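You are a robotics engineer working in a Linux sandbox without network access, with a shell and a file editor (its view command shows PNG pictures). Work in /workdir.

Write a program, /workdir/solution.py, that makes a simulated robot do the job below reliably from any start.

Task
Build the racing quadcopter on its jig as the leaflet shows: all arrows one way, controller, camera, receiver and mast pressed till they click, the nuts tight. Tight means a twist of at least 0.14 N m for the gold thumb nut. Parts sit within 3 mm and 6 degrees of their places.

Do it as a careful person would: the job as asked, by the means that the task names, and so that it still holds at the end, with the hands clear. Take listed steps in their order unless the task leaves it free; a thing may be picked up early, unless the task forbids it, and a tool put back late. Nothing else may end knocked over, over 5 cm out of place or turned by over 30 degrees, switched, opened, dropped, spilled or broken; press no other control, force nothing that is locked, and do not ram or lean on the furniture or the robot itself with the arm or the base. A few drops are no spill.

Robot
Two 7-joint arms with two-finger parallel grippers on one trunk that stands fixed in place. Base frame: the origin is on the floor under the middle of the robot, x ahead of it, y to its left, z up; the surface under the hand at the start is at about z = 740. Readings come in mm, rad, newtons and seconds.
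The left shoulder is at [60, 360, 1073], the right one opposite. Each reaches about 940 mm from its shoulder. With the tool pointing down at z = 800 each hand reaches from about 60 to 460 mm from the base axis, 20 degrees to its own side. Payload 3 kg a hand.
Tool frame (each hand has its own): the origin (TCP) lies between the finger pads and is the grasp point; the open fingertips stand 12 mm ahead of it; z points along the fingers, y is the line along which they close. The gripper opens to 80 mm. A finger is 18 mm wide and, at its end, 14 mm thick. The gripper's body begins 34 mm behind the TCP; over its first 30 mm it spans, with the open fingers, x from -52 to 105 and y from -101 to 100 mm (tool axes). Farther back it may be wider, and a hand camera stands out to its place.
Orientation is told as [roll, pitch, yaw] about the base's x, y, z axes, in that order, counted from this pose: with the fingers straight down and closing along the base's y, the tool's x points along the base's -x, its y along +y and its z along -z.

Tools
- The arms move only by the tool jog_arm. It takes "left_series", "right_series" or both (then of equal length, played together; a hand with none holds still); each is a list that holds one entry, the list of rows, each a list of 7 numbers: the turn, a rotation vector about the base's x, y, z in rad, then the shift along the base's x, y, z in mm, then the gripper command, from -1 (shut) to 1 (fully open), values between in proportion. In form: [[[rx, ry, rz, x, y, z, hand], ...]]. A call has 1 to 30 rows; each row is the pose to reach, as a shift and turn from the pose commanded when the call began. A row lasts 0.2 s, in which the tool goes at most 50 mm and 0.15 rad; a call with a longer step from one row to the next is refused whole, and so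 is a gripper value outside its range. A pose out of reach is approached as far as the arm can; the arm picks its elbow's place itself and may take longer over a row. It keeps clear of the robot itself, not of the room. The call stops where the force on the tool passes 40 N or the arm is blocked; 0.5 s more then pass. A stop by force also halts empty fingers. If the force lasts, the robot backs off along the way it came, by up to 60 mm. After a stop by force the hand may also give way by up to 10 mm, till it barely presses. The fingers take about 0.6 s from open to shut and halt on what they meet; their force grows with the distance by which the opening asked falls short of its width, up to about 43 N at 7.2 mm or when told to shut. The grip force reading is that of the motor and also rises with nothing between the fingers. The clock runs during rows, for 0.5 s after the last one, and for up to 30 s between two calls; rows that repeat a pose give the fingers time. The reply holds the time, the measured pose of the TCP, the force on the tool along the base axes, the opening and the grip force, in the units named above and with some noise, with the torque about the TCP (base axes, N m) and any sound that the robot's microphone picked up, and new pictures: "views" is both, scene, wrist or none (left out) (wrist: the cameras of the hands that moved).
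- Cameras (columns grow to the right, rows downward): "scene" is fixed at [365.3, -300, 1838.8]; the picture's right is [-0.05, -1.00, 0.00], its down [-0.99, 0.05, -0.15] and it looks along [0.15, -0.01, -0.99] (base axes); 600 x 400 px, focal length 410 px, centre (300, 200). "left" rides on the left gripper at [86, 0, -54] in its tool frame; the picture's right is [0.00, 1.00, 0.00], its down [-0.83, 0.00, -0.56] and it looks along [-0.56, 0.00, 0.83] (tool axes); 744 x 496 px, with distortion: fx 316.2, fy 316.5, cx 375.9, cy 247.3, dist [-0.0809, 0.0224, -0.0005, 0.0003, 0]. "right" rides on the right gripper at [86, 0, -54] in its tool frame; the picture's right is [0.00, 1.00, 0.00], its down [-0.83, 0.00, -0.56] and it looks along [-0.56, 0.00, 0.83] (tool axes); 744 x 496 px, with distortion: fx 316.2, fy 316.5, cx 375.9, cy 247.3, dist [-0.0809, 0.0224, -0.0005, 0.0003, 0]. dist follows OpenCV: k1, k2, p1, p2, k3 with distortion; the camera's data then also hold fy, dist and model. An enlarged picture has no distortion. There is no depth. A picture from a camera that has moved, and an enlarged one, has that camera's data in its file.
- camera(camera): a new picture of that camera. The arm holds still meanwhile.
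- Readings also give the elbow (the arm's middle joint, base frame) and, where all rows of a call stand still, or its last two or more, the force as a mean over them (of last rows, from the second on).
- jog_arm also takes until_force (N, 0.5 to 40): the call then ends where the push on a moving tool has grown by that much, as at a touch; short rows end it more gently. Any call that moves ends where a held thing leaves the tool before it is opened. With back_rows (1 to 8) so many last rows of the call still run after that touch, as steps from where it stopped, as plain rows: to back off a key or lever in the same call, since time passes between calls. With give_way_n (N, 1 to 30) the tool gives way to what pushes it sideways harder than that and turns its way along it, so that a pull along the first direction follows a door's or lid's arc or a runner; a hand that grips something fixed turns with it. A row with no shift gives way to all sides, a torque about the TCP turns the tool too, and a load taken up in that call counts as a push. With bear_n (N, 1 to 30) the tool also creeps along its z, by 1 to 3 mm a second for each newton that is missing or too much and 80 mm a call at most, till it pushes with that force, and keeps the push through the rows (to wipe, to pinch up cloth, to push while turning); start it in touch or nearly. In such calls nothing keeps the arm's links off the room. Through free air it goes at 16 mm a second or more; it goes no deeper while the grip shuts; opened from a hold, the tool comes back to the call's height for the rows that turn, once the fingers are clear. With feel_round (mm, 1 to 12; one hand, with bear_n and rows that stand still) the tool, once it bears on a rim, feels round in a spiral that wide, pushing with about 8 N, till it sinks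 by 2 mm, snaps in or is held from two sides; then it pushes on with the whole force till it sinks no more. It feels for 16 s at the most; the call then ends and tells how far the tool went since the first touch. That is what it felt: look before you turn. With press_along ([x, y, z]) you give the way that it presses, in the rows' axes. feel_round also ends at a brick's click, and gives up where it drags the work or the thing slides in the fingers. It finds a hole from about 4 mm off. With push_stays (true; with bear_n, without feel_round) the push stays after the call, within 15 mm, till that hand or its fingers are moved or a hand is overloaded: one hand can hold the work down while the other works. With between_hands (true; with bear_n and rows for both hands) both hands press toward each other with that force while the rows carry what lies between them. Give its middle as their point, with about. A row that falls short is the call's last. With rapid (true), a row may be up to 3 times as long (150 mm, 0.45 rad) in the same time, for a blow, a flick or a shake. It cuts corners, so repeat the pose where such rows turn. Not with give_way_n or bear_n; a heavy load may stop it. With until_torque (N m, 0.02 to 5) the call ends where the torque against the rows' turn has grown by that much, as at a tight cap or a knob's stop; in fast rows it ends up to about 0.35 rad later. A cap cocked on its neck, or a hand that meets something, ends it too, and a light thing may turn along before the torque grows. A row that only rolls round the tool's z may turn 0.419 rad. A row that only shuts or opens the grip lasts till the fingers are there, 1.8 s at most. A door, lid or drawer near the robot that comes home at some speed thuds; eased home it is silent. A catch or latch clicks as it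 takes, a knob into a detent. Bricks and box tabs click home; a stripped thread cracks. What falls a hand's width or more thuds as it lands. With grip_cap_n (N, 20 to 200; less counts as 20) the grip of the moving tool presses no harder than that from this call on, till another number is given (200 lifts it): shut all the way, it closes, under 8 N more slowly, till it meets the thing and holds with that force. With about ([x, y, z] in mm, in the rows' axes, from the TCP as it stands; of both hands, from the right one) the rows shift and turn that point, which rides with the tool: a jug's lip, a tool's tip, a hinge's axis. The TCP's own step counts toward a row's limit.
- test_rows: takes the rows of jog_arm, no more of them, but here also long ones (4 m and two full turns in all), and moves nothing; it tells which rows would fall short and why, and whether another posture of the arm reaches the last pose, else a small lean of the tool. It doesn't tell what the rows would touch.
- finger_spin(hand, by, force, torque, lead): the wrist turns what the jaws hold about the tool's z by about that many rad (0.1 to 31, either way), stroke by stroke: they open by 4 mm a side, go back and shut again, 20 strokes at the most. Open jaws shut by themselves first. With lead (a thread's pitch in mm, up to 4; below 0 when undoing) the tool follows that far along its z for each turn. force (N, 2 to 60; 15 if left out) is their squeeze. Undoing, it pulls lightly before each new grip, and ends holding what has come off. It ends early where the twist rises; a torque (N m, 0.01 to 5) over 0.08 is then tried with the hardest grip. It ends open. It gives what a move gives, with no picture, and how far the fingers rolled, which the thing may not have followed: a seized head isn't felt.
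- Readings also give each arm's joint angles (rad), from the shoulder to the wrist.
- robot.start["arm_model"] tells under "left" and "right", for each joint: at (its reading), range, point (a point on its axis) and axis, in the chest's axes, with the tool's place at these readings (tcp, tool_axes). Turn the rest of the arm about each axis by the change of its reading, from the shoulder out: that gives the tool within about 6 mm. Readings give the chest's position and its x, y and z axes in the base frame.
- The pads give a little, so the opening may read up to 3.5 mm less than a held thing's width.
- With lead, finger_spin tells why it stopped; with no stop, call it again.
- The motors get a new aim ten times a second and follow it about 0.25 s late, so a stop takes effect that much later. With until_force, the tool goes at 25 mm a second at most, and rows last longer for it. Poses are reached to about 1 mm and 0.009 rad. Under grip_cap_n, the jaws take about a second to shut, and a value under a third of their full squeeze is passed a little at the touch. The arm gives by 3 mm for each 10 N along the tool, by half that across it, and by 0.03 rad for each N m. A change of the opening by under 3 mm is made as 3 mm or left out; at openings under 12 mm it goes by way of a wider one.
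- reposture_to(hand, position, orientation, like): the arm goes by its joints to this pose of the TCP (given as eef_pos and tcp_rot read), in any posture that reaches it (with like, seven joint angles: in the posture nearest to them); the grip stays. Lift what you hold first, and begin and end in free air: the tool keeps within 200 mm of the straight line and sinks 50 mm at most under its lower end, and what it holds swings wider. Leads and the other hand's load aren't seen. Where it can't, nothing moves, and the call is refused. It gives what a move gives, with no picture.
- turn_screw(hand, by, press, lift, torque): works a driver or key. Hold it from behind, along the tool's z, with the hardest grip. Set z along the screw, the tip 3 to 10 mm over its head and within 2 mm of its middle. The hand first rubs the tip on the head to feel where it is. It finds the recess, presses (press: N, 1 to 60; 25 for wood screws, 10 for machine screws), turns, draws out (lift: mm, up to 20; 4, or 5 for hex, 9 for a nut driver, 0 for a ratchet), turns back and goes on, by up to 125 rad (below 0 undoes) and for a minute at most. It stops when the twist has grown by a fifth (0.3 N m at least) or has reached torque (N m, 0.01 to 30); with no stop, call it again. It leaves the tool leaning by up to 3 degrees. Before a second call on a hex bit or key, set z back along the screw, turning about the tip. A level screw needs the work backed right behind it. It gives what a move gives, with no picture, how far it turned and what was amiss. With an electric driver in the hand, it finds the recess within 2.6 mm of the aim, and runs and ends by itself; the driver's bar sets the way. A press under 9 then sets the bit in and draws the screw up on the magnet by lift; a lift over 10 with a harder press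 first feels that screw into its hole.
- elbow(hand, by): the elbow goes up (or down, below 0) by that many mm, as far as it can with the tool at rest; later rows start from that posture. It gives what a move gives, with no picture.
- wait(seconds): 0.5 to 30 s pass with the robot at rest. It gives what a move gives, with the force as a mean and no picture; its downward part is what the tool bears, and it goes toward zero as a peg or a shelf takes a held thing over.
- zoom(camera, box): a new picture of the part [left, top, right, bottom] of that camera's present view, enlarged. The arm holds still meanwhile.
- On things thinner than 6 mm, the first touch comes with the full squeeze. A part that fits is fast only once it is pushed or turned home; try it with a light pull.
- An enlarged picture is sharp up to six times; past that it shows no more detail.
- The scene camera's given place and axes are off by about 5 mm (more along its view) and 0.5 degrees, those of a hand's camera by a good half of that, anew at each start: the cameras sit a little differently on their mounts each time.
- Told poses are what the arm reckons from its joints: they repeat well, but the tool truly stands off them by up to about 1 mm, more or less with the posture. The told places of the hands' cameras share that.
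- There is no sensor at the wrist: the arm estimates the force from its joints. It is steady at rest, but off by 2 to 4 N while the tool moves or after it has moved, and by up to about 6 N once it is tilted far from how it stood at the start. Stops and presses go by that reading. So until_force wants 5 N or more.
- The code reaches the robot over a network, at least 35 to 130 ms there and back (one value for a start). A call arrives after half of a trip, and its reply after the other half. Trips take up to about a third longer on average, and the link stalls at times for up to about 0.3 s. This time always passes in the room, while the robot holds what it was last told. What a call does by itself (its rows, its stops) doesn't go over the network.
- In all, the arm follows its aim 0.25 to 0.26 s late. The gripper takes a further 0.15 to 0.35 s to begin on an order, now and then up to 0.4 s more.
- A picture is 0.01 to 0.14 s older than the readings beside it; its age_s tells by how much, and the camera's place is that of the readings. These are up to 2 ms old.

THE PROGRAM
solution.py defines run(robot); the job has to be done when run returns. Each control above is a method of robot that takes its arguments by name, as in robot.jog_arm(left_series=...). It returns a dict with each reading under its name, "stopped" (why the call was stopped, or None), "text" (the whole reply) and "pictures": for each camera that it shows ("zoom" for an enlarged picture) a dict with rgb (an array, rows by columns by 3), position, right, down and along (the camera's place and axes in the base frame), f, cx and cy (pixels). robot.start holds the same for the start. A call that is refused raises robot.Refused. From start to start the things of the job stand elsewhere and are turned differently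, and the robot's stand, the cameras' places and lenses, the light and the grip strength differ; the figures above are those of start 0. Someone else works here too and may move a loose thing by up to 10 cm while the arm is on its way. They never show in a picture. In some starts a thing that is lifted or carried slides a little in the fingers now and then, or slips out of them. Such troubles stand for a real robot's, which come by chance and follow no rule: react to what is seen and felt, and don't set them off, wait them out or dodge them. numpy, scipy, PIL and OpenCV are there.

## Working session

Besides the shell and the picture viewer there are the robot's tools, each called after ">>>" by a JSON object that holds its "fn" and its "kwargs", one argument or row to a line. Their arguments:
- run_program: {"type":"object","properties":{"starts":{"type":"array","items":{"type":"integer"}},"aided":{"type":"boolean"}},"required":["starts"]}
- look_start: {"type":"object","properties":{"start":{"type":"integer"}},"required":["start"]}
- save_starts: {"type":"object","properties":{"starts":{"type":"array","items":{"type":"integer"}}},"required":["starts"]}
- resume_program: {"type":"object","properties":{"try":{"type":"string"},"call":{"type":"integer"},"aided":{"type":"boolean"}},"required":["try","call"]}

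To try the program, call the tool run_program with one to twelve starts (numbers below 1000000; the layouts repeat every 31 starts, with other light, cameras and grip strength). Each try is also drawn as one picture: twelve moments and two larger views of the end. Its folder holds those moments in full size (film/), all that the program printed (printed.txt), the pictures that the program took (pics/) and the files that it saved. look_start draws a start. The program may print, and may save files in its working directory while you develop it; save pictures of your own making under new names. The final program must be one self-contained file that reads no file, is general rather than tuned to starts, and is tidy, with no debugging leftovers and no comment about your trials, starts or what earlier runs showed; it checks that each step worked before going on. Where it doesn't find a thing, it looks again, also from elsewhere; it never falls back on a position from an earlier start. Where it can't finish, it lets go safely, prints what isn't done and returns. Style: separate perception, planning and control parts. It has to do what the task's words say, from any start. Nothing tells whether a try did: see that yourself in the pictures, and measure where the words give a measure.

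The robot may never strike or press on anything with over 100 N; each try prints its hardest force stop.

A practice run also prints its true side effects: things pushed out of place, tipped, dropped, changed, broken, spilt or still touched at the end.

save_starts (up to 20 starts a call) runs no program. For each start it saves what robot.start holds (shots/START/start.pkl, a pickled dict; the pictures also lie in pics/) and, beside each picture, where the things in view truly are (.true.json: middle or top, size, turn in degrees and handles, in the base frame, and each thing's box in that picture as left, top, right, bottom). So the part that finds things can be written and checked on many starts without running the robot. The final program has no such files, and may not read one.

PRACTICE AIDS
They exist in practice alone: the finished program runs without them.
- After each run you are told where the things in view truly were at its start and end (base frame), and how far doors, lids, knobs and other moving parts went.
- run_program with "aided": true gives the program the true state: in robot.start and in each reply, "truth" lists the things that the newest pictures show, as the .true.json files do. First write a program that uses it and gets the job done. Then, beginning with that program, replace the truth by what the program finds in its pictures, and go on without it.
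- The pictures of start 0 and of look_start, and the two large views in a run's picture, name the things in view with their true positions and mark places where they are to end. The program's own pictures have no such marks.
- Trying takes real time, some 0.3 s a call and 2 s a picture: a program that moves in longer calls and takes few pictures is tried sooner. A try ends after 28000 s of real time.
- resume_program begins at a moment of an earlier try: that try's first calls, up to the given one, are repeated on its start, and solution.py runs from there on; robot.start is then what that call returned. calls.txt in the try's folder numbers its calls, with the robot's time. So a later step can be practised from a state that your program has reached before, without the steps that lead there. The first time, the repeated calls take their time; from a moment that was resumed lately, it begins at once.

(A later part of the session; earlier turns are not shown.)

```bash
cd /workdir && cat src/m_job.py
```

```text
# =====================================================================================
# Control, part 3: handling one part
# =====================================================================================

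NUT_TORQUE, NUT_LEAD, SPINS = 0.22, 0.8, 4
NUT_GRIP = 15.5  # how high over a nut's underside the tool stands to spin it
STANDS_PROUD = {None: 2.0, "click": 3.5, "thread": 6.2}  # how high over its seat a part may come to rest, by fastening
NUDGES = (0.0, 0.0, 0.015, -0.015)  # how far the part is turned from where it seems to fit, at each try


class Handler:
    def __init__(self, rig, scout, tactics):
        self.rig, self.scout, self.tactics, self.world = rig, scout, tactics, scout.world

    def approach(self, thing, goal, at_once):
        """Brings a hand to where it sees the part from close by, and returns it; None if there is no way to take it."""
        starts = {side: hand.pose for side, hand in self.rig.hands.items()}
        for side, grasp, _ in itertools.islice(self.tactics.moves(thing, goal, at_once, starts), 6):
            viewpoint = self.rig.planners[side].viewpoint(grasp.pose)
            if self.rig.travel(self.rig.hands[side], viewpoint, grasp.pose):
                return self.rig.hands[side]
        return None

    def take(self, hand, thing, goal, at_once):
        """Picks up the part in front of the hand. Returns the move that it made, or None if the hand is still empty."""
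        if not self.scout.inspect(hand, thing):
            log.say("not there", thing.kind, thing.middle.round())  #dev
            return self.scout.find_again(thing, thing.middle)
        for move in itertools.islice(self.tactics.moves(thing, goal, at_once, {hand.side: hand.pose}), 6):
            above = self.rig.planners[hand.side].hover(move.grasp.pose, FULLY_OPEN, None)
            if self.rig.travel(hand, above, move.grasp.pose):
                log("take", thing.kind, hand.side, "direct" if move.direct else "skew" if move.grasp.pinch.skew else "relay", np.round(move.grasp.pinch.point), round(move.grasp.cost, 2), move.grasp.pose[:3, 3], round(np.arcsin(move.grasp.pose[2, 0]) / DEG), round(heading_of(move.grasp.pose) / DEG), round(hand.arm.stretch(move.grasp.pose)))  #dev
                self.world.misses.append((thing.kind, move.grasp.pinch, thing.middle))
                if self.pinch(hand, thing, move.grasp):
                    self.world.misses.clear()
                    hand.creep(raised(hand.pose, 12), 4)
                    self.rig.lift_clear(hand, 20)
                    self.scout.measure_load(hand)
                    return move
                hand.go(raised(hand.pose, above[2, 3] - hand.pose[2, 3]))
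                return self.scout.take_stock([hand.look()])
        return None

    def pinch(self, hand, thing, grasp):
        """Lowers the fingers round the part and shuts them. Returns whether they hold it."""
        height, pinch = grasp.pose[2, 3], grasp.pinch
        feel = ("plate" in thing.kind
                and finger_rise(self.world, grasp.pose[None], grasp.opening, self.world.others(thing))[0] > -1.5)
        hand.grip(grasp.opening)
        if (hand.touch(raised(grasp.pose, 3), 5, 9, 0)
                or hand.touch(raised(grasp.pose, -4 * feel), 1.0, 5, height + 1.5)):
            if hand.pose[2, 3] > height + 2 + 1.5 * feel:
                log.say("bumped", thing.kind, (hand.pose - grasp.pose)[:3, 3])  #dev
                return False
            hand.creep(raised(hand.pose, 1.1), 2)
        elif feel:
            hand.creep(grasp.pose, 2)
        load = load_of(thing, hand.pose, pinch)
        hand.grip(0.0)
        log("gripped", hand.width, round(pinch.width, 1))  #dev
        thinnest = 1 if thing.kind in HOES else 7  # a part in a skew pinch may turn its thin side to the pads
        least = thinnest if pinch.skew else max(1, pinch.width - 4.5)
        if not least < hand.width < pinch.width + 2.5 + 6 * pinch.skew:
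            log.say("missed", thing.kind, hand.width)  #dev
            hand.grip(grasp.opening)
            return False
        hand.load, hand.least_width = load, thinnest if pinch.skew else max(1, hand.width - 4.5)
        return True

    def let_go(self, hand, thing, opening, pose, doubt):
        hand.load = None
        hand.grip(opening)
        thing.put(pose, doubt)
        hand.creep(raised(hand.pose, 10), 4)
        self.rig.lift_clear(hand)

    def carry(self, hand, plan):
        """Takes the load above the first tool pose of a plan that the arm gets to, and returns the plan's entry.

        An entry is (tool pose, least height above it, anything else, later tool poses).
        The plan is made anew if the part slides.
        """
        for _ in range(4):
            for entry in itertools.islice(plan(), 10):
                above = self.rig.planners[hand.side].hover(entry[0], hand.width + 1.5, hand.load, entry[1])
                if self.rig.travel(hand, above, entry[0], *entry[3:]):
                    break
            else:
                return None
            hold = hand.load.hold
            if self.scout.measure_load(hand):
                return entry[0], entry[0] @ hold, entry[2]
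        return None

    def set_down(self, hand, goal, avoid=()):
        """Puts the load on a free spot of the table."""
        def plan():
            ways = self.tactics.ways_to_be_rid_of(hand.side, hand.load, hand.pose, goal, avoid)
            return ((tool, 10, pose) for tool, pose in ways)

        thing, entry = hand.load.thing, self.carry(hand, plan)
        if entry is None:
            raise Unfinished(f"there is no place to set the {thing.kind} down")
        tool, planned, rest = entry
        log("set down", thing.kind, rest[:3, 3], round(np.arcsin(tool[2, 0]) / DEG), round(heading_of(tool) / DEG))  #dev
        sunk = lowest(thing.shape, planned) - lowest(thing.shape, tool @ hand.load.hold)
        floor = tool[2, 3] + sunk
        if not hand.touch(raised(tool, sunk + 3), 4, 7, 0):
            hand.touch(raised(tool, sunk - 0.4), 1.2, 6, floor + 1.5)
        load = hand.load
        self.let_go(hand, thing, opening_for(load), rest, 2.0)
        if load.pinch.skew:
            self.scout.find_again(thing, thing.middle)

    def draw_near(self, hand, target):
        """Draws a far part toward the robot with the end of the motor arm in the hand."""
        things = self.world.others(target, hand.load.thing)
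        entry = self.carry(hand, lambda: ((stroke.start, 25, stroke.pull, shift(*stroke.pull) @ stroke.start)
                                          for stroke in self.tactics.strokes(target, hand.load, things)))
        if entry:
            _, hoe, pull = entry
            tool = hoe @ inverse(hand.load.hold)
            log("stroke", target.kind, target.middle.round(), pull.round(), round(np.arcsin(hoe[2, 0]) / DEG), round(hand.arm.stretch(tool)))  #dev
            hand.creep(raised(tool, 15), 5)
            if hand.touch(tool, 3, 6, 0):
                tool = raised(tool, hand.pose[2, 3] - tool[2, 3] + 1.5)
            hand.creep(shift(*pull) @ tool, 6, until_force=12)
            target.put(shift(*(hand.pose - tool)[:2, 3]) @ target.pose, 10.0)
            hand.creep(shift(*-6 * unit(pull) + 12 * UP) @ hand.pose, 4)
        self.set_down(hand, self.tactics.last_seat(hand.load.thing), [target])
        if entry:
            self.scout.find_again(target, target.middle)

    def line_up(self, hand, seat, tool):
        """Measures the load and the build in one picture from just over the pins. Returns the tool's pose to seat."""
        shape = hand.load.thing.shape
        hand.creep(raised(tool, seat.entry + 6), 5, until_force=9)
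        hand.hold_still()
        corners, home = shape.corners * 1.15, self.world.jig.pose @ seat.pose
        view = hand.look(np.vstack([apply(hand.pose @ hand.load.hold, corners), apply(home, corners),
                                    apply(home, box(-35, 35, -35, 35, 0, 0))]))
        self.scout.measure_load(hand, view)
        home = build_fit(self.world, view.behind([(shape, hand.pose @ hand.load.hold)])).pose @ seat.pose
        if seat.kind in ROUND:
            home = home @ turn(z=wrap(heading_of(hand.pose) - heading_of(home @ inverse(hand.load.hold))))
        return home @ inverse(hand.load.hold)

    def lower(self, hand, seat, tool, feel):
        """Lowers the load over its pins, feeling round for them if allowed. Returns whether it went down."""
        proud = tool[2, 3] + STANDS_PROUD[seat.fastening]
        for height in (4.0, 2.2, 0.8):
            hand.creep(raised(tool, seat.entry + height), 3)
        hand.sounds = ""
        if not hand.touch(raised(tool, seat.entry - 4), 1.0, 6, proud):
            hand.touch(raised(tool, -2.5), 3, 9, proud)
        elif feel and hand.pose[2, 3] > proud:
            hand.jog(np.zeros((2, 6)), bear_n=9, feel_round=3)
            log.say("felt", seat.kind, (hand.pose - tool)[:3, 3], hand.stopped)  #dev
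            if norm((hand.pose - tool)[:2, 3]) > 4.5:  # it slid off beside the pins
                return False
            tool[:2, 3] = hand.pose[:2, 3]
        log("  down", step_between(tool, hand.pose) * [1, 1, 1, 57, 57, 57], hand.force)  #dev
        return hand.pose[2, 3] < proud

    def press_home(self, hand, tool):
        """Presses the load, harder each time, and returns whether it clicked."""
        for force in (27, 31, 34):
            if not hand.sounds:
                hand.creep(raised(tool, -14), 1.5, until_force=force)
                log("  pressed", step_between(tool, hand.pose) * [1, 1, 1, 57, 57, 57], hand.force, hand.sounds)  #dev
        return bool(hand.sounds)

    def tighten(self, hand, opening, home):
        """Lets the nut go on its stud, centres the fingers on it and runs it down. Returns whether it stayed on.

        The hand never lifts a nut that it has spun, as the whole build would come along.
        """
        load, hand.load = hand.load, None
        x, y, height = (hand.pose @ load.hold)[:3, 3]
        tool = flat(x, y, height + NUT_GRIP, heading_of(hand.pose)) @ TOOL_DOWN
        for _ in range(3):
            hand.grip(opening)
            hand.creep(tool, 3)
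            hand.grip(0.0)
            log("  nut", hand.width, hand.pose[:3, 3] - home[:3, 3])  #dev
            if abs(hand.width - load.pinch.width) > 3.5:
                return False
            for _ in range(SPINS):
                hand.use("finger_spin", by=25, force=15, torque=NUT_TORQUE, lead=NUT_LEAD)
                log("  spun", hand.pose[:3, 3] - home[:3, 3], hand.stopped)  #dev
                if hand.stopped:
                    break
            if SPINS < 3: return True  #dev
            if "torque asked for" in (hand.stopped or ""):
                return True
            log.say("not tight", hand.stopped)  #dev
            tool[2, 3] = np.clip(hand.pose[2, 3], home[2, 3] + NUT_GRIP, height + NUT_GRIP)
        print("A nut may not be tight.")
        return True

    def leave_on_seat(self, hand, seat, opening):
        """Lets go of a part that has gone down its pins, and makes sure that it sits there."""
        thing, home = hand.load.thing, self.world.jig.pose @ seat.pose
        seated = seat.fastening != "thread" or self.tighten(hand, opening, home)
        self.let_go(hand, thing, opening, home, 0.0)
        if seated and (seat.fastening or self.scout.finds_seated(hand, seat)):
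            thing.seat = seat
            log("SEATED", seat.kind)  #dev
        else:
            log.say("not seated", seat.kind)  #dev
            self.scout.find_again(thing, thing.middle)

    def fit(self, hand, seat):
        """Brings the load over its pins, lowers it onto them and makes it fast; if that fails, sets it aside."""
        world, thing, planner = self.world, hand.load.thing, self.rig.planners[hand.side]
        for tool, opening in itertools.islice(self.tactics.seat_poses(seat, hand.load, hand.pose), 6):
            above = planner.hover(raised(tool, seat.entry), hand.width + 1.5, hand.load)
            if self.rig.travel(hand, above, tool):
                break
        else:
            return self.set_down(hand, seat)
        home = world.jig.pose @ seat.pose
        for number, nudge in enumerate(NUDGES):
            tool = moved(self.line_up(hand, seat, tool), [0, 0, 0, 0, 0, nudge])
            seated = shift(*(home - tool @ hand.load.hold)[:3, 3]) @ tool
            if hand.load.pinch.skew or hand_rise(world, seated[None], opening, world.others(thing))[0] > 2:
                log.say("slid too far", seat.kind)  #dev
                break
            if self.lower(hand, seat, tool, number > 0) and (seat.fastening != "click" or self.press_home(hand, tool)):
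                return self.leave_on_seat(hand, seat, opening)
            log.say("no entry", seat.kind, round(hand.pose[2, 3] - tool[2, 3], 1))  #dev
            hand.creep(raised(hand.pose, tool[2, 3] + seat.entry + 4 - hand.pose[2, 3]), 4)
        self.rig.lift_clear(hand, 10)
        return self.set_down(hand, seat)


# =====================================================================================
# Control, part 4: the order of work
# =====================================================================================

TABLE_LEVEL = 740.0  # roughly; the jig's pictures tell it better


class Job:
    def __init__(self, robot):
        self.world = World(TABLE_LEVEL)
        log.world = self.world  #dev
        self.rig = Rig(robot, self.world)
        self.scout, self.tactics = Scout(self.rig, self.world), Tactics(self.world, self.rig.planners)
        self.handler = Handler(self.rig, self.scout, self.tactics)
        self.tidied, self.tried = Counter(), Counter()

    def advance(self, thing, goal, at_once, waiting=()):
        """One step toward using a part for its goal or, if not at once, toward having it ready on a free spot.

        Waiting are the parts for whose sake this is done. Returns whether there was anything that could be done.
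        """
        cover = [other for other in self.world.loose() if other not in (thing, *waiting) and other.lies_on(thing)]
        hand = None if cover else self.handler.approach(thing, goal, at_once)
        if hand is None:
            return self.make_way(thing, cover, (*waiting, thing))
        place = thing.middle
        try:
            move = self.handler.take(hand, thing, goal, at_once)
            if move and move.direct:
                (self.handler.draw_near if isinstance(goal, Thing) else self.handler.fit)(hand, goal)
            elif move:
                self.handler.set_down(hand, goal, waiting)
        except Dropped:
            log.say("dropped", thing.kind, hand.pose[:3, 3].round())  #dev
            hand.load = None
            self.scout.find_again(thing, np.r_[hand.pose[:2, 3], self.world.level])
        if "plate" in thing.kind and self.scout.missing_kinds():
            self.scout.take_stock(self.scout.look_at(place))
        return True

    def move_aside(self, blockers, waiting):
        return any(self.advance(other, self.tactics.last_seat(other), False, waiting)
                   for other in sorted(blockers or [], key=lambda other: other.middle[0]) if other not in waiting)

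    def make_way(self, thing, cover, waiting):
        """One step toward getting at a part: moves another aside, looks again, or draws it nearer with a motor arm."""
        tactics, hoes = self.tactics, [hoe for hoe in self.world.loose(*HOES) if hoe not in waiting]
        log("blocked", thing.kind, thing.middle.round(), [other.kind for other in waiting])  #dev
        if len(waiting) > 4:
            return False
        if self.move_aside(cover or tactics.pinch_blockers(thing), waiting):
            return True
        if thing.doubt > SECOND_LOOK:
            self.scout.review(thing)
            return True
        blockers = tactics.stroke_blockers(thing) if hoes and not cover else None
        log("  stroke blockers", blockers and [other.kind for other in blockers])  #dev
        if blockers is None:
            return False
        if self.move_aside(blockers, waiting):
            return True
        if np.isinf(tactics.least_stroke_cost(thing)):
            return False
        start = self.rig.hands[tactics.nearest_side(thing)].pose
        hoes.sort(key=lambda hoe: norm(hoe.middle - thing.middle) + 500 * tactics.awkward(hoe)
                  - 1000 * any(tactics.direct_moves(hoe, thing, start)))
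        return any(self.advance(hoe, thing, True, waiting) for hoe in hoes)

    def tidy(self, seat):
        """Moves those parts to free spots that lie on the jig, or that would be hard to take at their turn."""
        stuck = []
        while True:
            things = [thing for thing in self.world.loose()
                      if thing not in stuck and self.tidied[thing.kind] < 6 + 3 * KIT[thing.kind]
                      and (thing.reaches_over(self.world.jig) and thing.kind != seat.kind
                           or self.tactics.awkward(thing))]
            if not things:
                return
            thing = min(things, key=lambda thing: thing.middle[0])
            log("tidy", thing.kind, thing.middle.round())  #dev
            if self.advance(thing, self.tactics.last_seat(thing), False):
                self.tidied[thing.kind] += 1
            else:
                stuck.append(thing)

    def work_on(self, seat):
        """One step toward filling the first open seat, unless it turns out that an earlier one is open again."""
        self.tidy(seat)
        if not self.world.loose(seat.kind):
            self.scout.search(seat.kind)
        if self.world.open_seats()[0] is not seat:
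            return
        home, things = (self.world.jig.pose @ seat.pose)[:3, 3], self.world.loose(seat.kind)
        if not things:
            raise Unfinished(f"no {seat.kind} is to be seen")
        things.sort(key=lambda thing: norm(thing.middle - home) + 60 * self.tried[thing])
        self.tried[things[0]] += 1
        if not any(self.advance(thing, seat, True) for thing in things):
            raise Unfinished(f"the {seat.kind} cannot be reached")

    def build(self):
        """Fills the seats in their order."""
        steps = Counter()
        while seats := self.world.open_seats():
            if len(SEATS) - len(seats) >= LIMIT: break  #dev
            steps[len(seats)] += 1
            if steps[len(seats)] > 16:
                raise Unfinished(f"the {seats[0].kind} does not go onto its place")
            self.work_on(seats[0])

    def withdraw(self):
        """Lowers whatever a hand still holds until it meets something, lets go, and parks the hand."""
        hand = self.rig.working
        if hand and hand.load:
            load, hand.load = hand.load, None
            hand.touch(raised(hand.pose, self.world.level - hand.pose[2, 3]), 6, 6, 0)
            hand.grip(opening_for(load))
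        with contextlib.suppress(Unfinished):
            self.rig.park()


def run(robot):
    job = Job(robot)
    try:
        job.scout.survey()
        job.build()
    except Unfinished as trouble:
        print(f"Stopped: {trouble}. Not fitted: {', '.join(seat.kind for seat in job.world.open_seats())}.")
    job.withdraw()
```

```bash
cd /workdir && cat src/k_hand.py src/l_rig.py
```

```text
# =====================================================================================
# Control, part 1: an arm with its gripper and camera
# =====================================================================================

GRIP_CAP = 60.0  # above the full squeeze; it only makes the fingers shut more gently


def camera_pose(picture):
    pose = shift(*picture["position"])
    axes = np.array([picture["right"], picture["down"], picture["along"]]).T
    pose[:3, :3] = Rotation.from_matrix(axes).as_matrix()
    return pose


class Dropped(Exception):
    """The part has left the fingers."""


class Hand:
    """Moves count from the measured pose, so that each one also makes up for what the one before fell short."""

    def __init__(self, robot, side):
        self.robot, self.side, self.arm = robot, side, Arm(robot.start, side)
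        self.opening, self.load, self.least_width, self.sounds = FULLY_OPEN, None, 0.0, ""
        self.read(robot.start)
        picture = robot.start["pictures"][side]
        self.mount = inverse(self.pose) @ camera_pose(picture)
        self.lens, self.neutral = View(picture, np.eye(4)), table_colour([picture["rgb"]])

    def read(self, reply):
        def reading(name):
            return np.array(reply[f"{self.side}_{name}"], float)

        self.pose = np.eye(4)
        self.pose[:3, :3] = Rotation.from_euler("xyz", reading("tcp_rot")).as_matrix() @ TOOL_DOWN[:3, :3]
        self.pose[:3, 3] = reading("eef_pos")
        self.joints, self.width = reading("joint angles"), float(reading("width"))
        self.force = reading("force")  #dev
        self.stopped, self.sounds = reply["stopped"], self.sounds + str(reply.get("heard") or "")
        log.reply(self, reply)  #dev
        if self.load and self.width < self.least_width:
            raise Dropped

    def use(self, tool, **arguments):
        self.read(getattr(self.robot, tool)(hand=self.side, **arguments))

    def jog(self, steps, **options):
        """One call with these steps (a shift, then a turn) from the present aim. Returns why it stopped, or None."""
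        grip = float(np.clip(2 * self.opening / FULLY_OPEN - 1, -1, 1))
        rows = [[float(number) for number in (*step[3:], *step[:3], grip)] for step in steps]
        log.call(self, rows, options)  #dev
        self.read(self.robot.jog_arm(**{f"{self.side}_series": [rows]}, **options))
        return self.stopped

    def follow(self, poses, **options):
        """Goes through the poses. Returns why it did not get to the last one, or None."""
        poses = list(poses)
        while poses:
            poses = subdivided(self.pose, poses[0]) + poses[1:]
            steps = [step_between(self.pose, pose) for pose in poses[:30]]
            steps = list(itertools.takewhile(lambda step: norm(step[3:]) < 2.9, steps))
            if self.jog(steps, **options):
                return self.stopped
            miss, poses = step_between(self.pose, poses[len(steps) - 1]), poses[len(steps):]
            if norm(miss[:3]) > 15 or norm(miss[3:]) > 0.12:
                return "the arm fell short"
        return None

    def swing(self, pose, joints):
        """Goes by the joints to a pose and posture. Returns why it stopped, or None.

        With a load it goes in stages, as the arm would choose another posture to keep that from tilting on a long way.
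        """
        stages = 1 + int(np.abs(joints - self.joints).max() / 1.0) * bool(self.load)
        way = np.linspace(self.joints, joints, stages + 1)[1:]
        return next(filter(None, map(self.reposture, [*self.arm.forward(way)[0][:-1], pose], way)), None)

    def reposture(self, pose, joints):
        orientation = Rotation.from_matrix((pose @ TOOL_DOWN)[:3, :3]).as_euler("xyz")
        try:
            log.call(self, [np.r_[pose[:3, 3], joints]], "swing")  #dev
            self.use("reposture_to", position=pose[:3, 3].tolist(), orientation=orientation.tolist(),
                     like=joints.tolist())
        except self.robot.Refused:
            log.say("refused", self.side, self.pose[:3, 3].round(), pose[:3, 3].round())  #dev
            way = np.linspace(self.joints, joints, 3 + int(np.abs(joints - self.joints).max() / 0.06))
            return self.follow([*self.arm.forward(way[1:-1])[0], pose])
        return self.stopped or ("the arm fell short" if norm((pose - self.pose)[:3, 3]) > 15 else None)

    def go(self, pose, **options):
        return self.follow(leg(self.pose, pose), **options)

    def creep(self, pose, stride, **options):
        """Goes straight to the pose in rows of about that length."""
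        step = step_between(self.pose, pose)
        count = int(np.clip(np.ceil(max(norm(step[:3]) / stride, norm(step[3:]) / 0.05)), 1, 30))
        return self.jog([step * (k + 1) / count for k in range(count)], **options)

    def hold_still(self, rows=1):
        self.jog(np.zeros((rows, 6)))

    def touch(self, pose, stride, force, near):
        """Creeps toward the pose till the hand meets something, and returns whether it did.

        The force reading wanders, so a stop that is not near the height expected counts only if it comes twice.
        """
        for _ in range(4):
            height = self.pose[2, 3]
            if not self.creep(pose, stride, until_force=force):
                return False
            if self.pose[2, 3] < near or self.pose[2, 3] > height - 0.4:
                break
        return True

    def grip(self, opening):
        """Moves the fingers; a stop by force halts them, so the order is then given again."""
        self.opening = opening
        for _ in range(3):
            if not self.jog(np.zeros((1, 6)), grip_cap_n=GRIP_CAP):
                break

    def look(self, around=None):
        """A picture; enlarged to show these points, if any are given."""
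        camera = self.pose @ self.mount
        if around is None:
            picture = self.robot.camera(camera=self.side)["pictures"][self.side]
        else:
            pixels = np.clip(self.lens.pixels(apply(inverse(camera), around)), 0, self.lens.size)
            share = np.clip((np.ptp(pixels, axis=0) / self.lens.size).max(), 1 / 6, 0.999)
            half = share * self.lens.size / 2
            middle = np.clip((pixels.min(0) + pixels.max(0)) / 2, half, self.lens.size - half)
            edges = np.r_[middle - half, middle + half].tolist()
            picture = self.robot.zoom(camera=self.side, box=edges)["pictures"]["zoom"]
        view = View(picture, camera, [(hand_shape(round(self.width)), self.pose)], self.neutral)
        log.view(self, view, picture)  #dev
        return view
# =====================================================================================
# Control, part 2: moving the arms about, and looking for things
# =====================================================================================

STATIONS = {  # for each round of looking: the camera's place from the jig, how steeply it looks down, and its turn
    "right": [[(-220, -230, 80, 0), (30, -240, 65, 0), (10, 0, 65, 0), (-220, 30, 80, 0)],
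              [(-280, -120, 88, 0), (-100, -240, 75, -35), (90, -230, 58, -20), (-90, 60, 75, 20)]],
    "left": [[(-220, 390, 80, 0), (-110, 220, 68, 0), (10, 400, 65, 0)],
             [(-270, 280, 88, 0), (-100, 430, 75, -25), (70, 330, 58, 0)]]}


class Unfinished(Exception):
    """The job cannot go on."""


class Rig:
    """The two arms. One works while the other one is parked, and an empty hand travels open."""

    def __init__(self, robot, world):
        self.hands = {side: Hand(robot, side) for side in PARKS}
        left, right = (hand.arm for hand in self.hands.values())
        self.planners = {"left": Planner(world, left, right), "right": Planner(world, right, left)}
        self.working, self.knocks = self.hands["left"], 0

    def lift_clear(self, hand, least=0.0):
        planner = self.planners[hand.side]
        widths = [hand.width] if hand.load else [hand.width, (hand.width + FULLY_OPEN) / 2, FULLY_OPEN]
        heights = [planner.hover(hand.pose, width, hand.load, least)[2, 3] - hand.pose[2, 3] for width in widths]
        if max(heights) > 0.5:
            hand.go(raised(hand.pose, max(heights)))

    def travel(self, hand, *poses):
        """Takes the hand to the first pose, in free air, in a stance that suits the rest. Returns whether it did."""
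        if self.working not in (None, hand):
            self.park()
        self.working = hand
        self.lift_clear(hand)
        if not hand.load and hand.opening < FULLY_OPEN:
            hand.grip(FULLY_OPEN)
        stops = self.planners[hand.side].route(hand.pose, hand.joints, poses, hand.width, hand.load)
        stopped = stops and any(hand.swing(*stop) for stop in stops)
        if stopped or not stops:  #dev
            log.say("travel", hand.side, stopped and hand.stopped or stopped or "no route", hand.pose[:3, 3].round(), poses[0][:3, 3].round())  #dev
        if stopped:
            self.knocks += "force" in (hand.stopped or "")
            hand.hold_still(3)
            hand.go(raised(hand.pose, 15))
            if self.knocks > 3:
                raise Unfinished("something that cannot be made out is in the hand's way")
        return bool(stops) and not stopped

    def park(self):
        hand = self.working
        for _ in range(3):
            if self.working is None or self.travel(hand, PARKS[hand.side]):
                self.working = None
                return
            hand.go(raised(hand.pose, 40))
        raise Unfinished(f"the {hand.side} arm finds no way back")


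class Scout:
    """Takes pictures, and keeps the world up to date with them."""

    def __init__(self, rig, world):
        self.rig, self.world = rig, world

    def look_from(self, hand, place, elevation, yaw=0.0, leeway=180):
        """A picture from that place of the camera, or from so much nearer; None if the hand cannot get there."""
        planner, back = self.rig.planners[hand.side], unit((hand.arm.shoulder - place) * [1, 1, 0])
        pose = turn(z=yaw) @ turn(y=elevation + np.arcsin((TOOL_DOWN @ hand.mount)[2, 2])) @ TOOL_DOWN
        for distance in range(0, leeway + 1, 20):
            pose[:3, 3] = place + distance * back - pose[:3, :3] @ hand.mount[:3, 3]
            if hand.arm.stretch(pose) < EASY_STRETCH and planner.reaches(pose):
                if planner.headroom([pose], FULLY_OPEN, None)[0] < 0 and self.rig.travel(hand, pose):
                    hand.hold_still()
                    return hand.look()
        return None

    def look_at(self, place, count=2):
        """Up to so many pictures of a place on the table, from different sides."""
        views, bearings = [], []
        tall = [thing for thing in self.world.things
                if thing.high[2] > place[2] + 35 and norm((thing.middle - place)[:2]) > thing.shape.radius / 2]
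        for hand in sorted(self.rig.hands.values(),
                           key=lambda hand: norm((place - hand.arm.shoulder)[:2]) - 150 * (hand is self.rig.working)):
            ahead = np.arctan2(*(place - hand.arm.shoulder)[1::-1])
            for elevation, aside in itertools.product((68, 56, 44), (-20, 20, 0, -50, 50)):
                bearing = ahead + aside * DEG
                eye = place - apply(turn(z=bearing) @ turn(y=elevation * DEG), (250, 0, 0))
                hidden = any(thing.hides(place + 15 * UP, eye) for thing in tall)
                if len(views) < count and not hidden and all(abs(bearing - other) > 0.3 for other in bearings):
                    view = self.look_from(hand, eye, elevation * DEG, bearing, 0)
                    views, bearings = (views + [view], bearings + [bearing]) if view else (views, bearings)
            if views:
                break
        return views

    def tour(self, hand, number):
        """Pictures of the hand's side of the table, each with the tool's pose."""
        shots = []
        for x, y, elevation, yaw in STATIONS[hand.side][number]:
            view = self.look_from(hand, self.world.jig.middle + [x, y, 330], elevation * DEG, yaw * DEG)
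            shots += [(hand.pose, view)] if view else []
        return shots

    def find_jig(self):
        world, hand, views = self.world, self.rig.hands["right"], []
        ahead = hand.arm.shoulder * [1, 1, 0] + [440, 140, world.level + 340]
        world.jig = Thing("jig", shift(*ahead[:2] + [150, 0], world.level), 1.0)
        for y in (0, 170, -130):
            views += filter(None, [self.look_from(hand, ahead + [0, y, 0], 65 * DEG)])
            entry = find_wooden("jig", views, world.level, world.jig.middle)
            log("jig", entry.pose[:3, 3], entry.score)  #dev
            if entry.score > 0.55:
                world.jig.put(entry.pose, 1.0)
                return world.things.append(world.jig)
        raise Unfinished("the jig is not to be seen")

    def survey(self):
        """Finds the jig, sets the cameras right by it and by the fingers, and then finds everything else."""
        world, hands, shots, finger_views = self.world, list(self.rig.hands.values()), [], []
        self.find_jig()
        for number, hand in enumerate(hands):
            own = self.tour(hand, 0)
            finger_views.append(mount_from_fingers(hand.look(apply(hand.pose, FINGERS.corners * 1.1)), hand.pose))
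            hand.mount, hand.neutral = finger_views[-1].camera, table_colour([view.rgb for _, view in own])
            shots += [(number, tool, view) for tool, view in own]
        views = [view for _, _, view in shots]

        def remount():
            for number, tool, view in shots:
                view.camera, view.neutral, view.mask = tool @ hands[number].mount, hands[number].neutral, None

        remount()
        pose = find_wooden("jig", views, world.level, world.jig.middle).pose
        (hands[0].mount, hands[1].mount), pose = calibrate([hand.mount for hand in hands], finger_views, shots, pose)
        world.jig.put(flat(*pose[:3, 3], yaw_of(pose)), 0.3)
        world.level = pose[2, 3]
        remount()
        find_everything(world, views)
        log("missing", KIT - Counter(thing.kind for thing in world.things), [(t.kind, t.middle.round()) for t in world.things if t.kind not in KIT], world.walls)  #dev
        for kind in self.missing_kinds():
            self.follow_hints(kind, 1)
        if self.missing_kinds():
            self.look_around(1)
        log.dump(world)  #dev

    def missing_kinds(self):
        return [kind for kind in SEARCH_ORDER if self.world.missing(kind)]

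    def look_around(self, number):
        hands = sorted(self.rig.hands.values(), key=lambda hand: hand is not self.rig.working)
        self.take_stock([view for hand in hands for _, view in self.tour(hand, number)])

    def follow_hints(self, kind, wanted):
        """Takes a closer look at doubtful finds of a kind, as long as so many of it are missing."""
        for _ in range(3):
            hints = [hint for hint in self.world.hints if hint.kind == kind]
            hint = max(hints, key=lambda hint: hint.score, default=None)
            if hint and self.world.missing(kind) >= wanted:
                self.take_stock(self.look_at(apply(hint.pose, SHAPES[kind].middle)))
                self.world.hints = [other for other in self.world.hints
                                    if norm(other.pose[:3, 3] - hint.pose[:3, 3]) > 40]

    def search(self, kind, near=None):
        """Looks for a part until one more of its kind is known: round the place given, at doubtful finds, all over."""
        missing = self.world.missing(kind)
        if near is not None:
            under = [thing for thing in self.world.fixed() if thing.kind != "leaflet"]
            top = self.world.heights(near[None, :2], ROOMY, under)
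            self.take_stock(self.look_at(np.r_[near[:2], min(top[0], self.world.level + 70)], 3))
        for number in (1, 0):
            self.follow_hints(kind, missing)
            if self.world.missing(kind) >= missing:
                self.look_around(number)
        self.follow_hints(kind, missing)

    def take_stock(self, views):
        """Forgets the parts that are no longer where they were, and looks for all that are missing."""
        gone = [thing for thing in self.world.loose() if missed_in(views, thing, self.world)]
        self.world.things = self.world.others(*gone)
        log("stock", "gone", [thing.kind for thing in gone], "missing", self.missing_kinds())  #dev
        find_parts(self.world, views, self.missing_kinds(), tumbled=True)
        self.check_build(views)

    def check_build(self, views):
        """Takes note of parts that have been knocked off the build, as they can be until the deck plate is on."""
        world = self.world
        built = [thing for thing in world.things if thing.seat and world.open_seats("deck plate")]
        large_unseen = any(SHAPES[kind].radius > 50 for kind in self.missing_kinds())  # it might hide the build
        if not large_unseen and any(knocked_off(views, thing, world) for thing in built):
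            views = self.look_at(world.jig.middle + 20 * UP, 3)
            off = [thing for thing in built if knocked_off(views, thing, world)]
            log.say("knocked off", [thing.kind for thing in off])  #dev
            world.things = world.others(*(built if world.occupant(SEATS[0]) in off else off))
            find_parts(world, views, self.missing_kinds(), tumbled=True)

    def find_again(self, thing, near):
        log("find again", thing.kind, near.round())  #dev
        self.world.things = self.world.others(thing)
        self.search(thing.kind, near)

    def review(self, thing):
        """Finds a part afresh from several sides; what was known stands if that neither shows nor rules it out."""
        world, missing, views = self.world, self.world.missing(thing.kind), self.look_at(thing.middle, 3)
        ruled_out = missed_in(views, thing, world)
        world.things.remove(thing)
        find_parts(world, views, [thing.kind], tumbled=True)
        log("review", thing.kind, ruled_out, world.missing(thing.kind) > missing)  #dev
        if world.missing(thing.kind) > missing and not ruled_out:
            world.things.append(Thing(thing.kind, thing.pose, SECOND_LOOK))

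    def inspect(self, hand, thing):
        """Measures a part, and those beside it, from close by. Returns whether it is still there."""
        hand.hold_still()
        view = hand.look(np.vstack([thing.middle + box(-38, 38, -38, 38, 0, 0),
                                    apply(thing.pose, thing.shape.corners * 1.15)]))
        pose, score = close_fit(self.world, thing, view)
        log("inspect", thing.kind, round(score, 2), step_between(thing.pose, pose) * [1, 1, 1, 57, 57, 57])  #dev
        if score < SURE:
            return False
        thing.put(pose, 0.4)
        for other in self.world.loose():
            if other is not thing and other.kind == thing.kind and overlap(thing.kind, pose, other.kind, other.pose):
                self.world.things.remove(other)
            elif other.doubt > 1 and norm(other.middle - thing.middle) < 60 + other.shape.radius:
                if view.sees(apply(other.pose, other.shape.points)).mean() > 0.7:
                    other_pose, score = close_fit(self.world, other, view)
                    if score > SURE + 0.1:
                        other.put(other_pose, 0.8)
        return True

    def measure_load(self, hand, view=None):
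        """Measures how the part lies in the fingers, and returns whether that is much as it was thought to be.

        A part that cannot be made out counts as held askew.
        """
        load = hand.load
        if load.pinch.skew:
            return True
        view = view or hand.look(apply(hand.pose @ load.hold, load.thing.shape.corners * 1.3))
        measured, score = held_fit(view, hand.pose, load)
        hand.load = measured if score > 0.4 else load._replace(pinch=load.pinch._replace(skew=True))
        points = part_points(load.thing.kind)
        return norm(apply(hand.load.hold, points) - apply(load.hold, points)).max() < 3 + load.thing.shape.radius / 25

    def finds_seated(self, hand, seat):
        """Whether a part shows on its seat, from where the hand is or else from farther off."""
        home = self.world.jig.pose @ seat.pose
        hand.hold_still()
        view = hand.look(apply(home, np.vstack([SHAPES[seat.kind].corners * 1.15, box(-35, 35, -35, 35, 0, 0)])))
        return is_seated(self.world, seat, view) or any(
            is_seated(self.world, seat, view) for view in self.look_at(apply(home, SHAPES[seat.kind].middle)))
```

```bash
cd /workdir && cat src/i_grasp.py; cat tmp/d24.py; cat tmp/fd2.py
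```

```text
# =====================================================================================
# Planning, part 3: grasps, ways to let go, and strokes that draw a far part nearer
# =====================================================================================

Grasp = namedtuple("Grasp", "pose opening pinch firm roomy cost")
Release = namedtuple("Release", "turns cost pose rest")
Stroke = namedtuple("Stroke", "start pull cost")
LEANS = np.array([0, 15, -15, 28, -26, -34, 40, 49, 55]) * DEG  # about the closing line; above zero the camera goes up
LEAN_AT_RELEASE = {"standoff": 9 * DEG, "mast": 9 * DEG, "nut": 15 * DEG, "camera": 20 * DEG, "receiver": 20 * DEG,
                   "controller": 30 * DEG, "power board": 30 * DEG}
HOES = ("orange arm", "white arm")
STROKE_TURNS, STROKE_SLOPES = range(-45, 46, 5), np.array([38, 32, 26, 21, 17]) * DEG
EASY_STRETCH = 688.0


def strain(stretch):
    return max(0.0, stretch - EASY_STRETCH) / 10


def tool_frame(across, ahead):
    pose = np.eye(4)
    ahead = unit(ahead - (ahead @ across) * across)
    pose[:3, :3] = np.c_[cross(across, ahead), across, ahead]
    return pose


def pinch_poses(pose, pinch):
    """Each way to set the fingers at this pinch of a part: the tool's pose, its lean, whether it is square on, and
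    the slope of the line between the two faces."""
    point, upright = apply(pose, pinch.point), pose[2, 2] > 0.85
    lines = np.outer((1, -1), unit(np.array(pinch.axis, float))) if pinch.axis else at_height(circle(0, 0, 1, 24), 0)
    for across in lines @ pose[:3, :3].T:
        if abs(across[2]) > (0.45 if pinch.axis or upright else 0.14):
            continue
        if upright:
            yield shift(*point) @ tool_frame(across, -pose[:3, 2]) @ shift(z=pinch.sink - 12), 0.0, True, across[2]
        for closing in [unit(across * [1, 1, 0])] * int(abs(across[2]) < 0.27) + [across] * int(abs(across[2]) > 0.14):
            for lean in LEANS[int(pose[2, 2] > 0.9995):]:
                inset = shift(4.5 * np.clip(lean / 0.5, -1, 1), 0, pinch.sink * (1 - 0.3 * abs(lean)) - 12)
                yield shift(*point) @ tool_frame(closing, -UP) @ turn(y=lean) @ inset, lean, False, across[2]


def skew_pinches(thing):
    """Pinches along level lines: across a motor arm's bar, or any way through a small part that isn't round from above.

    A finger is kept from between the receiver's antennas, where it would stick.
    """
    if "plate" in thing.kind or thing.kind in ROUND and abs(thing.pose[2, 2]) > 0.7:
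        return []
    middles = [np.r_[thing.shape.solids[0].middle[:2], thing.shape.middle[2]]]
    lines, pinches = at_height(circle(0, 0, 1, 24)[:12], 0), []
    if thing.kind in HOES:
        middles, lines = np.array([(x, 0, 4) for x in range(0, 105, 8)]), [unit(cross(UP, thing.pose[:3, 0]))]
    for middle, line in itertools.product(middles, lines):
        along, aside = np.array([line, cross(UP, line)]) @ thing.pose[:3, :3]
        points = part_points(thing.kind) - middle
        extent = points[np.abs(points @ aside) < 11] @ along
        point = middle + along * (extent.max() + extent.min()) / 2
        cost = 2.5 + (thing.kind in HOES) * abs(middle[0] - 48) / 25
        if thing.kind != "receiver" or abs(along[0]) < 0.6:
            pinches.append(Pinch(tuple(point), tuple(along), np.ptp(extent), 5, 0.8, cost, True))
    return pinches


def grasps(world, thing, things, pinches):
    """The grasps at these pinches of a part at which the hand touches none of these things, cheapest first."""
    found, spare = [], 0 if "plate" in thing.kind else 1
    for pinch in pinches:
        options = list(pinch_poses(thing.pose, pinch))
        if not options:
            continue
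        poses = np.array([option[0] for option in options])
        slants = np.array([option[3] for option in options]) - poses[:, 2, 1]
        limit = (apply(thing.pose, pinch.point)[2] - placed(poses, PAD[PAD[:, 1] == 0])[..., 2].min(1)
                 - np.abs(slants) * pinch.width / 2 - pinch.least + 1e-6)
        misses = world.misses_at(thing, pinch)
        shut = np.max([finger_rise(world, poses, width, things) + spare for width in [pinch.width] + [0] * pinch.skew]
                      + [palm_rise(world, poses, things + [thing])], axis=0)
        todo = np.flatnonzero(shut < limit)
        for play, price in ((13, 0.0), (7.5, 0.5)):
            opening = min(pinch.width + play, FULLY_OPEN)
            if not len(todo):
                break
            rise = np.maximum(shut[todo], finger_rise(world, poses[todo], opening, things + [thing]) + spare).clip(0)
            fits = rise < limit[todo]
            chosen, rise, todo = todo[fits], rise[fits], todo[~fits]
            if not len(chosen):
                continue
            final = poses[chosen].copy()
            final[:, 2, 3] += rise
            palm = placed(final, PALM_POINTS[::3])
            roomy = palm_rise(world, final, things, ROOMY) < 0
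            price = price + 0.5 * (finger_rise(world, final, opening, things, WIDE) > 1) + 0.5 * ~roomy
            price = price + 1.5 * ((world.clutter_at(palm) > palm[..., 2]).sum(1) > 2)
            for pose, index, room, extra in zip(final, chosen, roomy, price + rise / 8 + 1.5 * misses):
                _, lean, square, _ = options[index]
                firm = square and pinch.cost < 1 and misses < 2
                found.append(Grasp(pose, opening, pinch, firm, room, pinch.cost + abs(lean) * 1.5 + extra))
    return sorted(found, key=lambda grasp: grasp.cost)


def load_of(thing, tool, pinch):
    """The load as the fingers leave it when they shut at that pinch: square between their pads."""
    hold = inverse(tool) @ thing.pose
    point = apply(hold, pinch.point)
    if pinch.axis:
        line = hold[:3, :3] @ unit(np.array(pinch.axis, float))
        spin = cross(line * np.sign(line[1]), ACROSS) * ([0, 0, 1] if "plate" in thing.kind else 1)
    else:
        spin = cross(hold[:3, 2], hold[:3, 2] * [1, 0, 1])
    hold = shift(*point * [1, 0, 1]) @ turn(*spin) @ shift(*-point) @ hold
    if thing.kind == "standoff" and hold[2, 2] > 0:  # its two ends are alike
        hold = hold @ shift(z=30) @ turn(x=np.pi)
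    return Load(thing, hold, pinch)


def seat_options(world, seat, load):
    """The ways to bring a part to its seat, as (cost, tool pose, opening at which to let go), cheapest first."""
    spins = np.linspace(0, 2 * np.pi, 24, endpoint=False) if seat.kind in ROUND else [0]
    poses = np.array([world.jig.pose @ seat.pose @ turn(z=spin) @ inverse(load.hold) for spin in spins])
    things, width = world.fixed() + world.to_come(seat), load.pinch.width
    shut, options = hand_rise(world, poses, width, things), {}
    for play, price in ((5, 1.0), (8, 0.4), (13, 0.0)):
        opening = min(width + play, FULLY_OPEN)
        rise = np.maximum(shut, finger_rise(world, poses, opening, things))
        price = price + 0.5 * (finger_rise(world, poses, opening, things, WIDE) > 0.5)
        options.update({k: (price[k], poses[k], opening) for k in np.flatnonzero(rise < 0.6)})
    return sorted(options.values(), key=lambda option: option[0])


@functools.cache
def turns_to_upright(kind):
    """For each rest of a part, how many times it has to be set down anew until it stands upright."""
    ups = [rest[2, :3] for rest in rests(kind)]
    lines = [unit(np.array(pinch.axis or ALONG, float)) for pinch in PINCHES[kind]]
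    counts = [0] + [4] * (len(ups) - 1)
    for _, (a, b) in itertools.product(range(3), itertools.permutations(range(len(ups)), 2)):
        if ups[a] @ ups[b] > -0.3 and any(abs(line @ ups[a]) < 0.3 and abs(line @ ups[b]) < 0.3 for line in lines):
            counts[a] = min(counts[a], counts[b] + 1)
    return counts


def to_topple(load):
    """Whether the load is a motor arm that lies upside down, which no pinch can turn onto its side."""
    return load.pinch.skew and load.thing.kind in HOES and load.thing.pose[2, 2] < -0.5


def opening_for(load):
    return min(load.pinch.width + 9 + 15 * to_topple(load), FULLY_OPEN)


def releases(level, load):
    """The ways to set the load down at the origin of a bare table, best first.

    A skew load keeps its side down, or else is put down aslant, to settle or to roll on by itself.
    """
    kind, shape, found, lay = load.thing.kind, load.thing.shape, [], rest_of(load.thing.kind, load.thing.pose)
    attitudes = [(rest, 0, 0) for number, rest in enumerate(rests(kind)) if number == lay or not load.pinch.skew]
    attitudes += [(grounded(shape, load.thing.pose), 0, 3)] * load.pinch.skew
    if to_topple(load):
        attitudes = [(grounded(shape, load.thing.pose @ turn(x=0.42 * way)), way, 0) for way in (1, -1)]
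    hand = np.vstack([finger_points(opening_for(load))[::2], PALM_POINTS[::3]])
    margins = np.where(hand[:, 2] < -33, 3.0, 0.2)
    for rest, roll, price in attitudes:
        if kind in ROUND and rest_of(kind, rest):
            down = inverse(load.hold)[:2, 2]
            rest = rest @ turn(z=np.arctan2(-rest[2, 1], -rest[2, 0]) - np.arctan2(down[1], down[0]))
        tool = rest @ inverse(load.hold)
        if abs(tool[2, 1]) > 0.45:
            continue
        for lean in np.arange(0, LEAN_AT_RELEASE.get(kind, 6 * DEG) + 1e-6, 3 * DEG):
            pose = turn(*tool[:3, 1] * lean * np.sign(cross(tool[:3, 2], -UP) @ tool[:3, 1])) @ rest
            pose = raised(pose, -lowest(shape, pose))
            drop = max(0.0, (margins - apply(pose @ inverse(load.hold), hand)[:, 2]).max())
            if drop < (2.5 if shape.radius < 50 else 7) and (pose @ inverse(load.hold))[2, 2] < -0.35:
                end = laid_flat(kind, rest @ turn(x=roll), level, 1e4 * UP)
                found.append(Release(turns_to_upright(kind)[rest_of(kind, end)], price + 4 * lean + drop / 3,
                                     raised(pose, level + drop), end))
                break
    return sorted(found, key=lambda release: release[:2])


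def free_spots(world, thing, shoulders, avoid):
    """Places on the bare table, within easy reach from these shoulders, that have room for a part; best first."""
    jig, pitch = world.jig.middle, 5.0
    places = np.stack(np.mgrid[jig[0] - 340:jig[0] + 150:pitch, jig[1] - 420:jig[1] + 520:pitch], -1)
    taken = world.heights(places, WIDE, world.others(thing)) > world.level + 1
    taken |= world.clutter_at(places) > world.level + 1
    taken |= (np.abs(places - jig[:2]) < np.abs(world.jig.high - jig)[:2] + 15).all(-1)
    room = distance_transform_edt(np.pad(~taken, 1))[1:-1, 1:-1] * pitch
    reach = np.array([norm(places - shoulder[:2]) for shoulder in shoulders])
    cost = (-np.minimum(room - 0.8 * thing.shape.radius, 40) / 12
            + np.maximum(reach.max(0) - 660, 0) / 30 + np.maximum(420 - reach.min(0), 0) / 30
            + norm(places - thing.middle[:2]) / 600 + norm(places - jig[:2]) / 400)
    for out, distance in world.walls:
        cost += np.maximum(130 - distance + places @ out[:2], 0) / 30
    for other in avoid:
        cost += np.maximum(150 + thing.shape.radius / 2 - norm(places - other.middle[:2]), 0) / 15
    cost[(room < min(thing.shape.radius, 34) + 4) | (reach.max(0) > 780)] = np.inf
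    spots = []
    while len(spots) < 16 and np.isfinite(cost.min()):
        spots.append(places[np.unravel_index(cost.argmin(), cost.shape)])
        cost[norm(places - spots[-1]) < 35] = np.inf
    return spots


def is_hoe(load):
    """Whether a motor arm is held by its motor so that its bar slopes away from the hand."""
    bar = -load.hold[:3, 0]
    return load.thing.kind in HOES and bar[2] > 0.4 and abs(bar[1]) < 0.55 and inverse(load.hold)[0, 3] > 80


@functools.cache
def hoe_loads():
    """The best ways of holding a motor arm to draw things with."""
    hoe = Thing(HOES[0], np.eye(4), 0.0)
    poses = [pose for pose, lean, _, _ in pinch_poses(hoe.pose, MOTOR_PINCH) if round(lean / DEG) in (-34, 49, 55)]
    return list(filter(is_hoe, (load_of(hoe, pose, MOTOR_PINCH) for pose in poses)))


def hoe_poses(target, bearing):
    """Poses of a motor arm whose end dips behind a part, for a pull about that way: (cost, pose, turn from there)."""
    points, tip = apply(target.pose, part_points(target.kind)), SHAPES[HOES[0]].corners[:, 0].min()
    aims = [apply(target.pose, pinch.point) for pinch in PINCHES[target.kind] if pinch.cost < 1]
    offsets = (0, 9, -9) if 25 < target.shape.radius < 50 else (0,)
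    for aim, aside, offset in itertools.product(aims[:3 if target.shape.radius > 50 else 1], STROKE_TURNS, offsets):
        frame = flat(*aim[:2], target.low[2], bearing + aside * DEG) @ shift(y=offset)
        band = apply(inverse(frame), points)
        band = band[np.abs(band[:, 1]) < 9]
        top = band[:, 2].max()
        heights = {max(top - dip, min(2.5, top / 2)) for dip in (4, 9, 50)}
        for slope, height in itertools.product(STROKE_SLOPES, heights):
            behind = (band[:, 0] - np.maximum(band[:, 2] + 2 - height, 0) / np.tan(slope)).min() - 2.5
            cost = abs(aside) / 40 + abs(offset) / 18 - 3 * slope + 8 / max(top - height, 3)
            yield cost, frame @ shift(behind, 0, height) @ turn(y=-slope) @ shift(-tip), aside


def strokes(world, load, target, arm, things):
    """The ways to lower the bar's end behind a far part and to draw that toward the arm's shoulder, cheapest first."""
    bearing, points = np.arctan2(*(arm.shoulder - target.middle)[1::-1]), apply(target.pose, part_points(target.kind))
    bar, distances, pulls, options = apply(load.hold, part_points(load.thing.kind)), np.arange(8, 121, 8), {}, []
    for aside in STROKE_TURNS:
        way = turn(z=bearing + aside * DEG)[:3, 0]
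        track = points[:, :2] + distances[:, None, None] * way[:2]
        free = world.heights(track, WIDE, things).max(1) < target.low[2] + 2
        pulls[aside] = way * (distances[np.cumprod(free) > 0].max(initial=6) - 6)
    for cost, pose, aside in hoe_poses(target, bearing):
        start = pose @ inverse(load.hold)
        stretch = arm.stretch(start)
        for veer in {0, np.clip(aside, -20, 20)} if stretch < WRIST_REACH else ():
            pull = pulls[aside - veer]
            if norm(pull) > 35:
                options.append(Stroke(start, pull, cost + strain(stretch) + abs(veer) / 30 - norm(pull) / 40))

    def clear(tools):
        return ((hand_rise(world, tools, load.pinch.width, things, WIDE) < -2)
                & (world.rise(placed(tools, bar), WIDE, things) < -1))

    options.sort(key=lambda stroke: stroke.cost)
    for batch in (options[first:first + 40] for first in range(0, len(options), 40)):
        for start, pull, cost in itertools.compress(batch, clear(np.array([stroke.start for stroke in batch]))):
            pull = pull * np.cumprod(clear(np.array([shift(*pull * k / 11) @ start for k in range(1, 12)]))).sum() / 11
            if norm(pull) > 35 and hand_rise(world, start[None], load.pinch.width, [target], WIDE)[0] < -2:
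                yield Stroke(start, pull, cost)
"""detection after drops: d24.py RUN:VIEW:KIND ..."""
exec(open('/workdir/tmp/wl.py').read())
for a in A:
    run,n,kind=a.split(':'); run=run.replace('/','_start'); n=int(n); kind=[k for k in KIT if k.startswith(kind)][0]
    J,w,v,d=wl(run,n); vs=[vload(run,k)[0] for k in range(n,n+3)]
    tr=min([x for x in d['truth'] if NAMES.get(x['name'])==kind and not any(t.kind==kind and norm(t.middle-x['centre'])<8 for t in w.things)],key=lambda x:norm(x['centre']-w.jig.middle))
    before=len(w.things); t0=time.time(); w.hints=[]
    notes=[]; l0=log
    class L2:
        def __call__(s,*a): notes.append(a[2:])
    log=L2(); find_parts(w,vs,[kind],True); log=l0
    new=w.things[before:]
    print(a,tr['centre'],tr['yaw'],tr['tilt'],'->',[(round(norm(t.middle-tr['centre']),1),round(yaw_of(t.pose)/DEG),round(tilt_of(t.pose)/DEG)) for t in new],notes,f'{time.time()-t0:.1f}s',flush=True)
exec(open('/workdir/tmp/wl.py').read())
run=A[0]; kind=A[1]; ns=[int(a) for a in A[2:]]
J,w,v,d=wl(run,ns[0]); vs=[vload(run,n)[0] for n in ns]; sh=SHAPES[kind]
vs=hidden_by(vs,[t for t in w.things if t.kind=='leaflet'])
ims=[]
for g in sum([first_guesses(w,[p],vs,True)[:5] for p in patterns(kind)],[]):
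    e=pin_down(g.pattern,g.pose,g.view,vs,w.random,(0,.12,.3))
    print(round(g.score,2),patterns(kind).index(g.pattern),vs.index(g.view),apply(g.pose,sh.middle),round(yaw_of(g.pose)/DEG),'->',round(e.score,2),apply(e.pose,sh.middle),round(yaw_of(e.pose)/DEG),round(tilt_of(e.pose)/DEG),g.pattern.scores(e.pose[None],vs),floating(w,kind,e.pose[None]),[t.kind for t in w.things if overlap(kind,e.pose,t.kind,t.pose)],[t.kind for t in w.things if overlap(kind,g.pose,t.kind,t.pose)])
```

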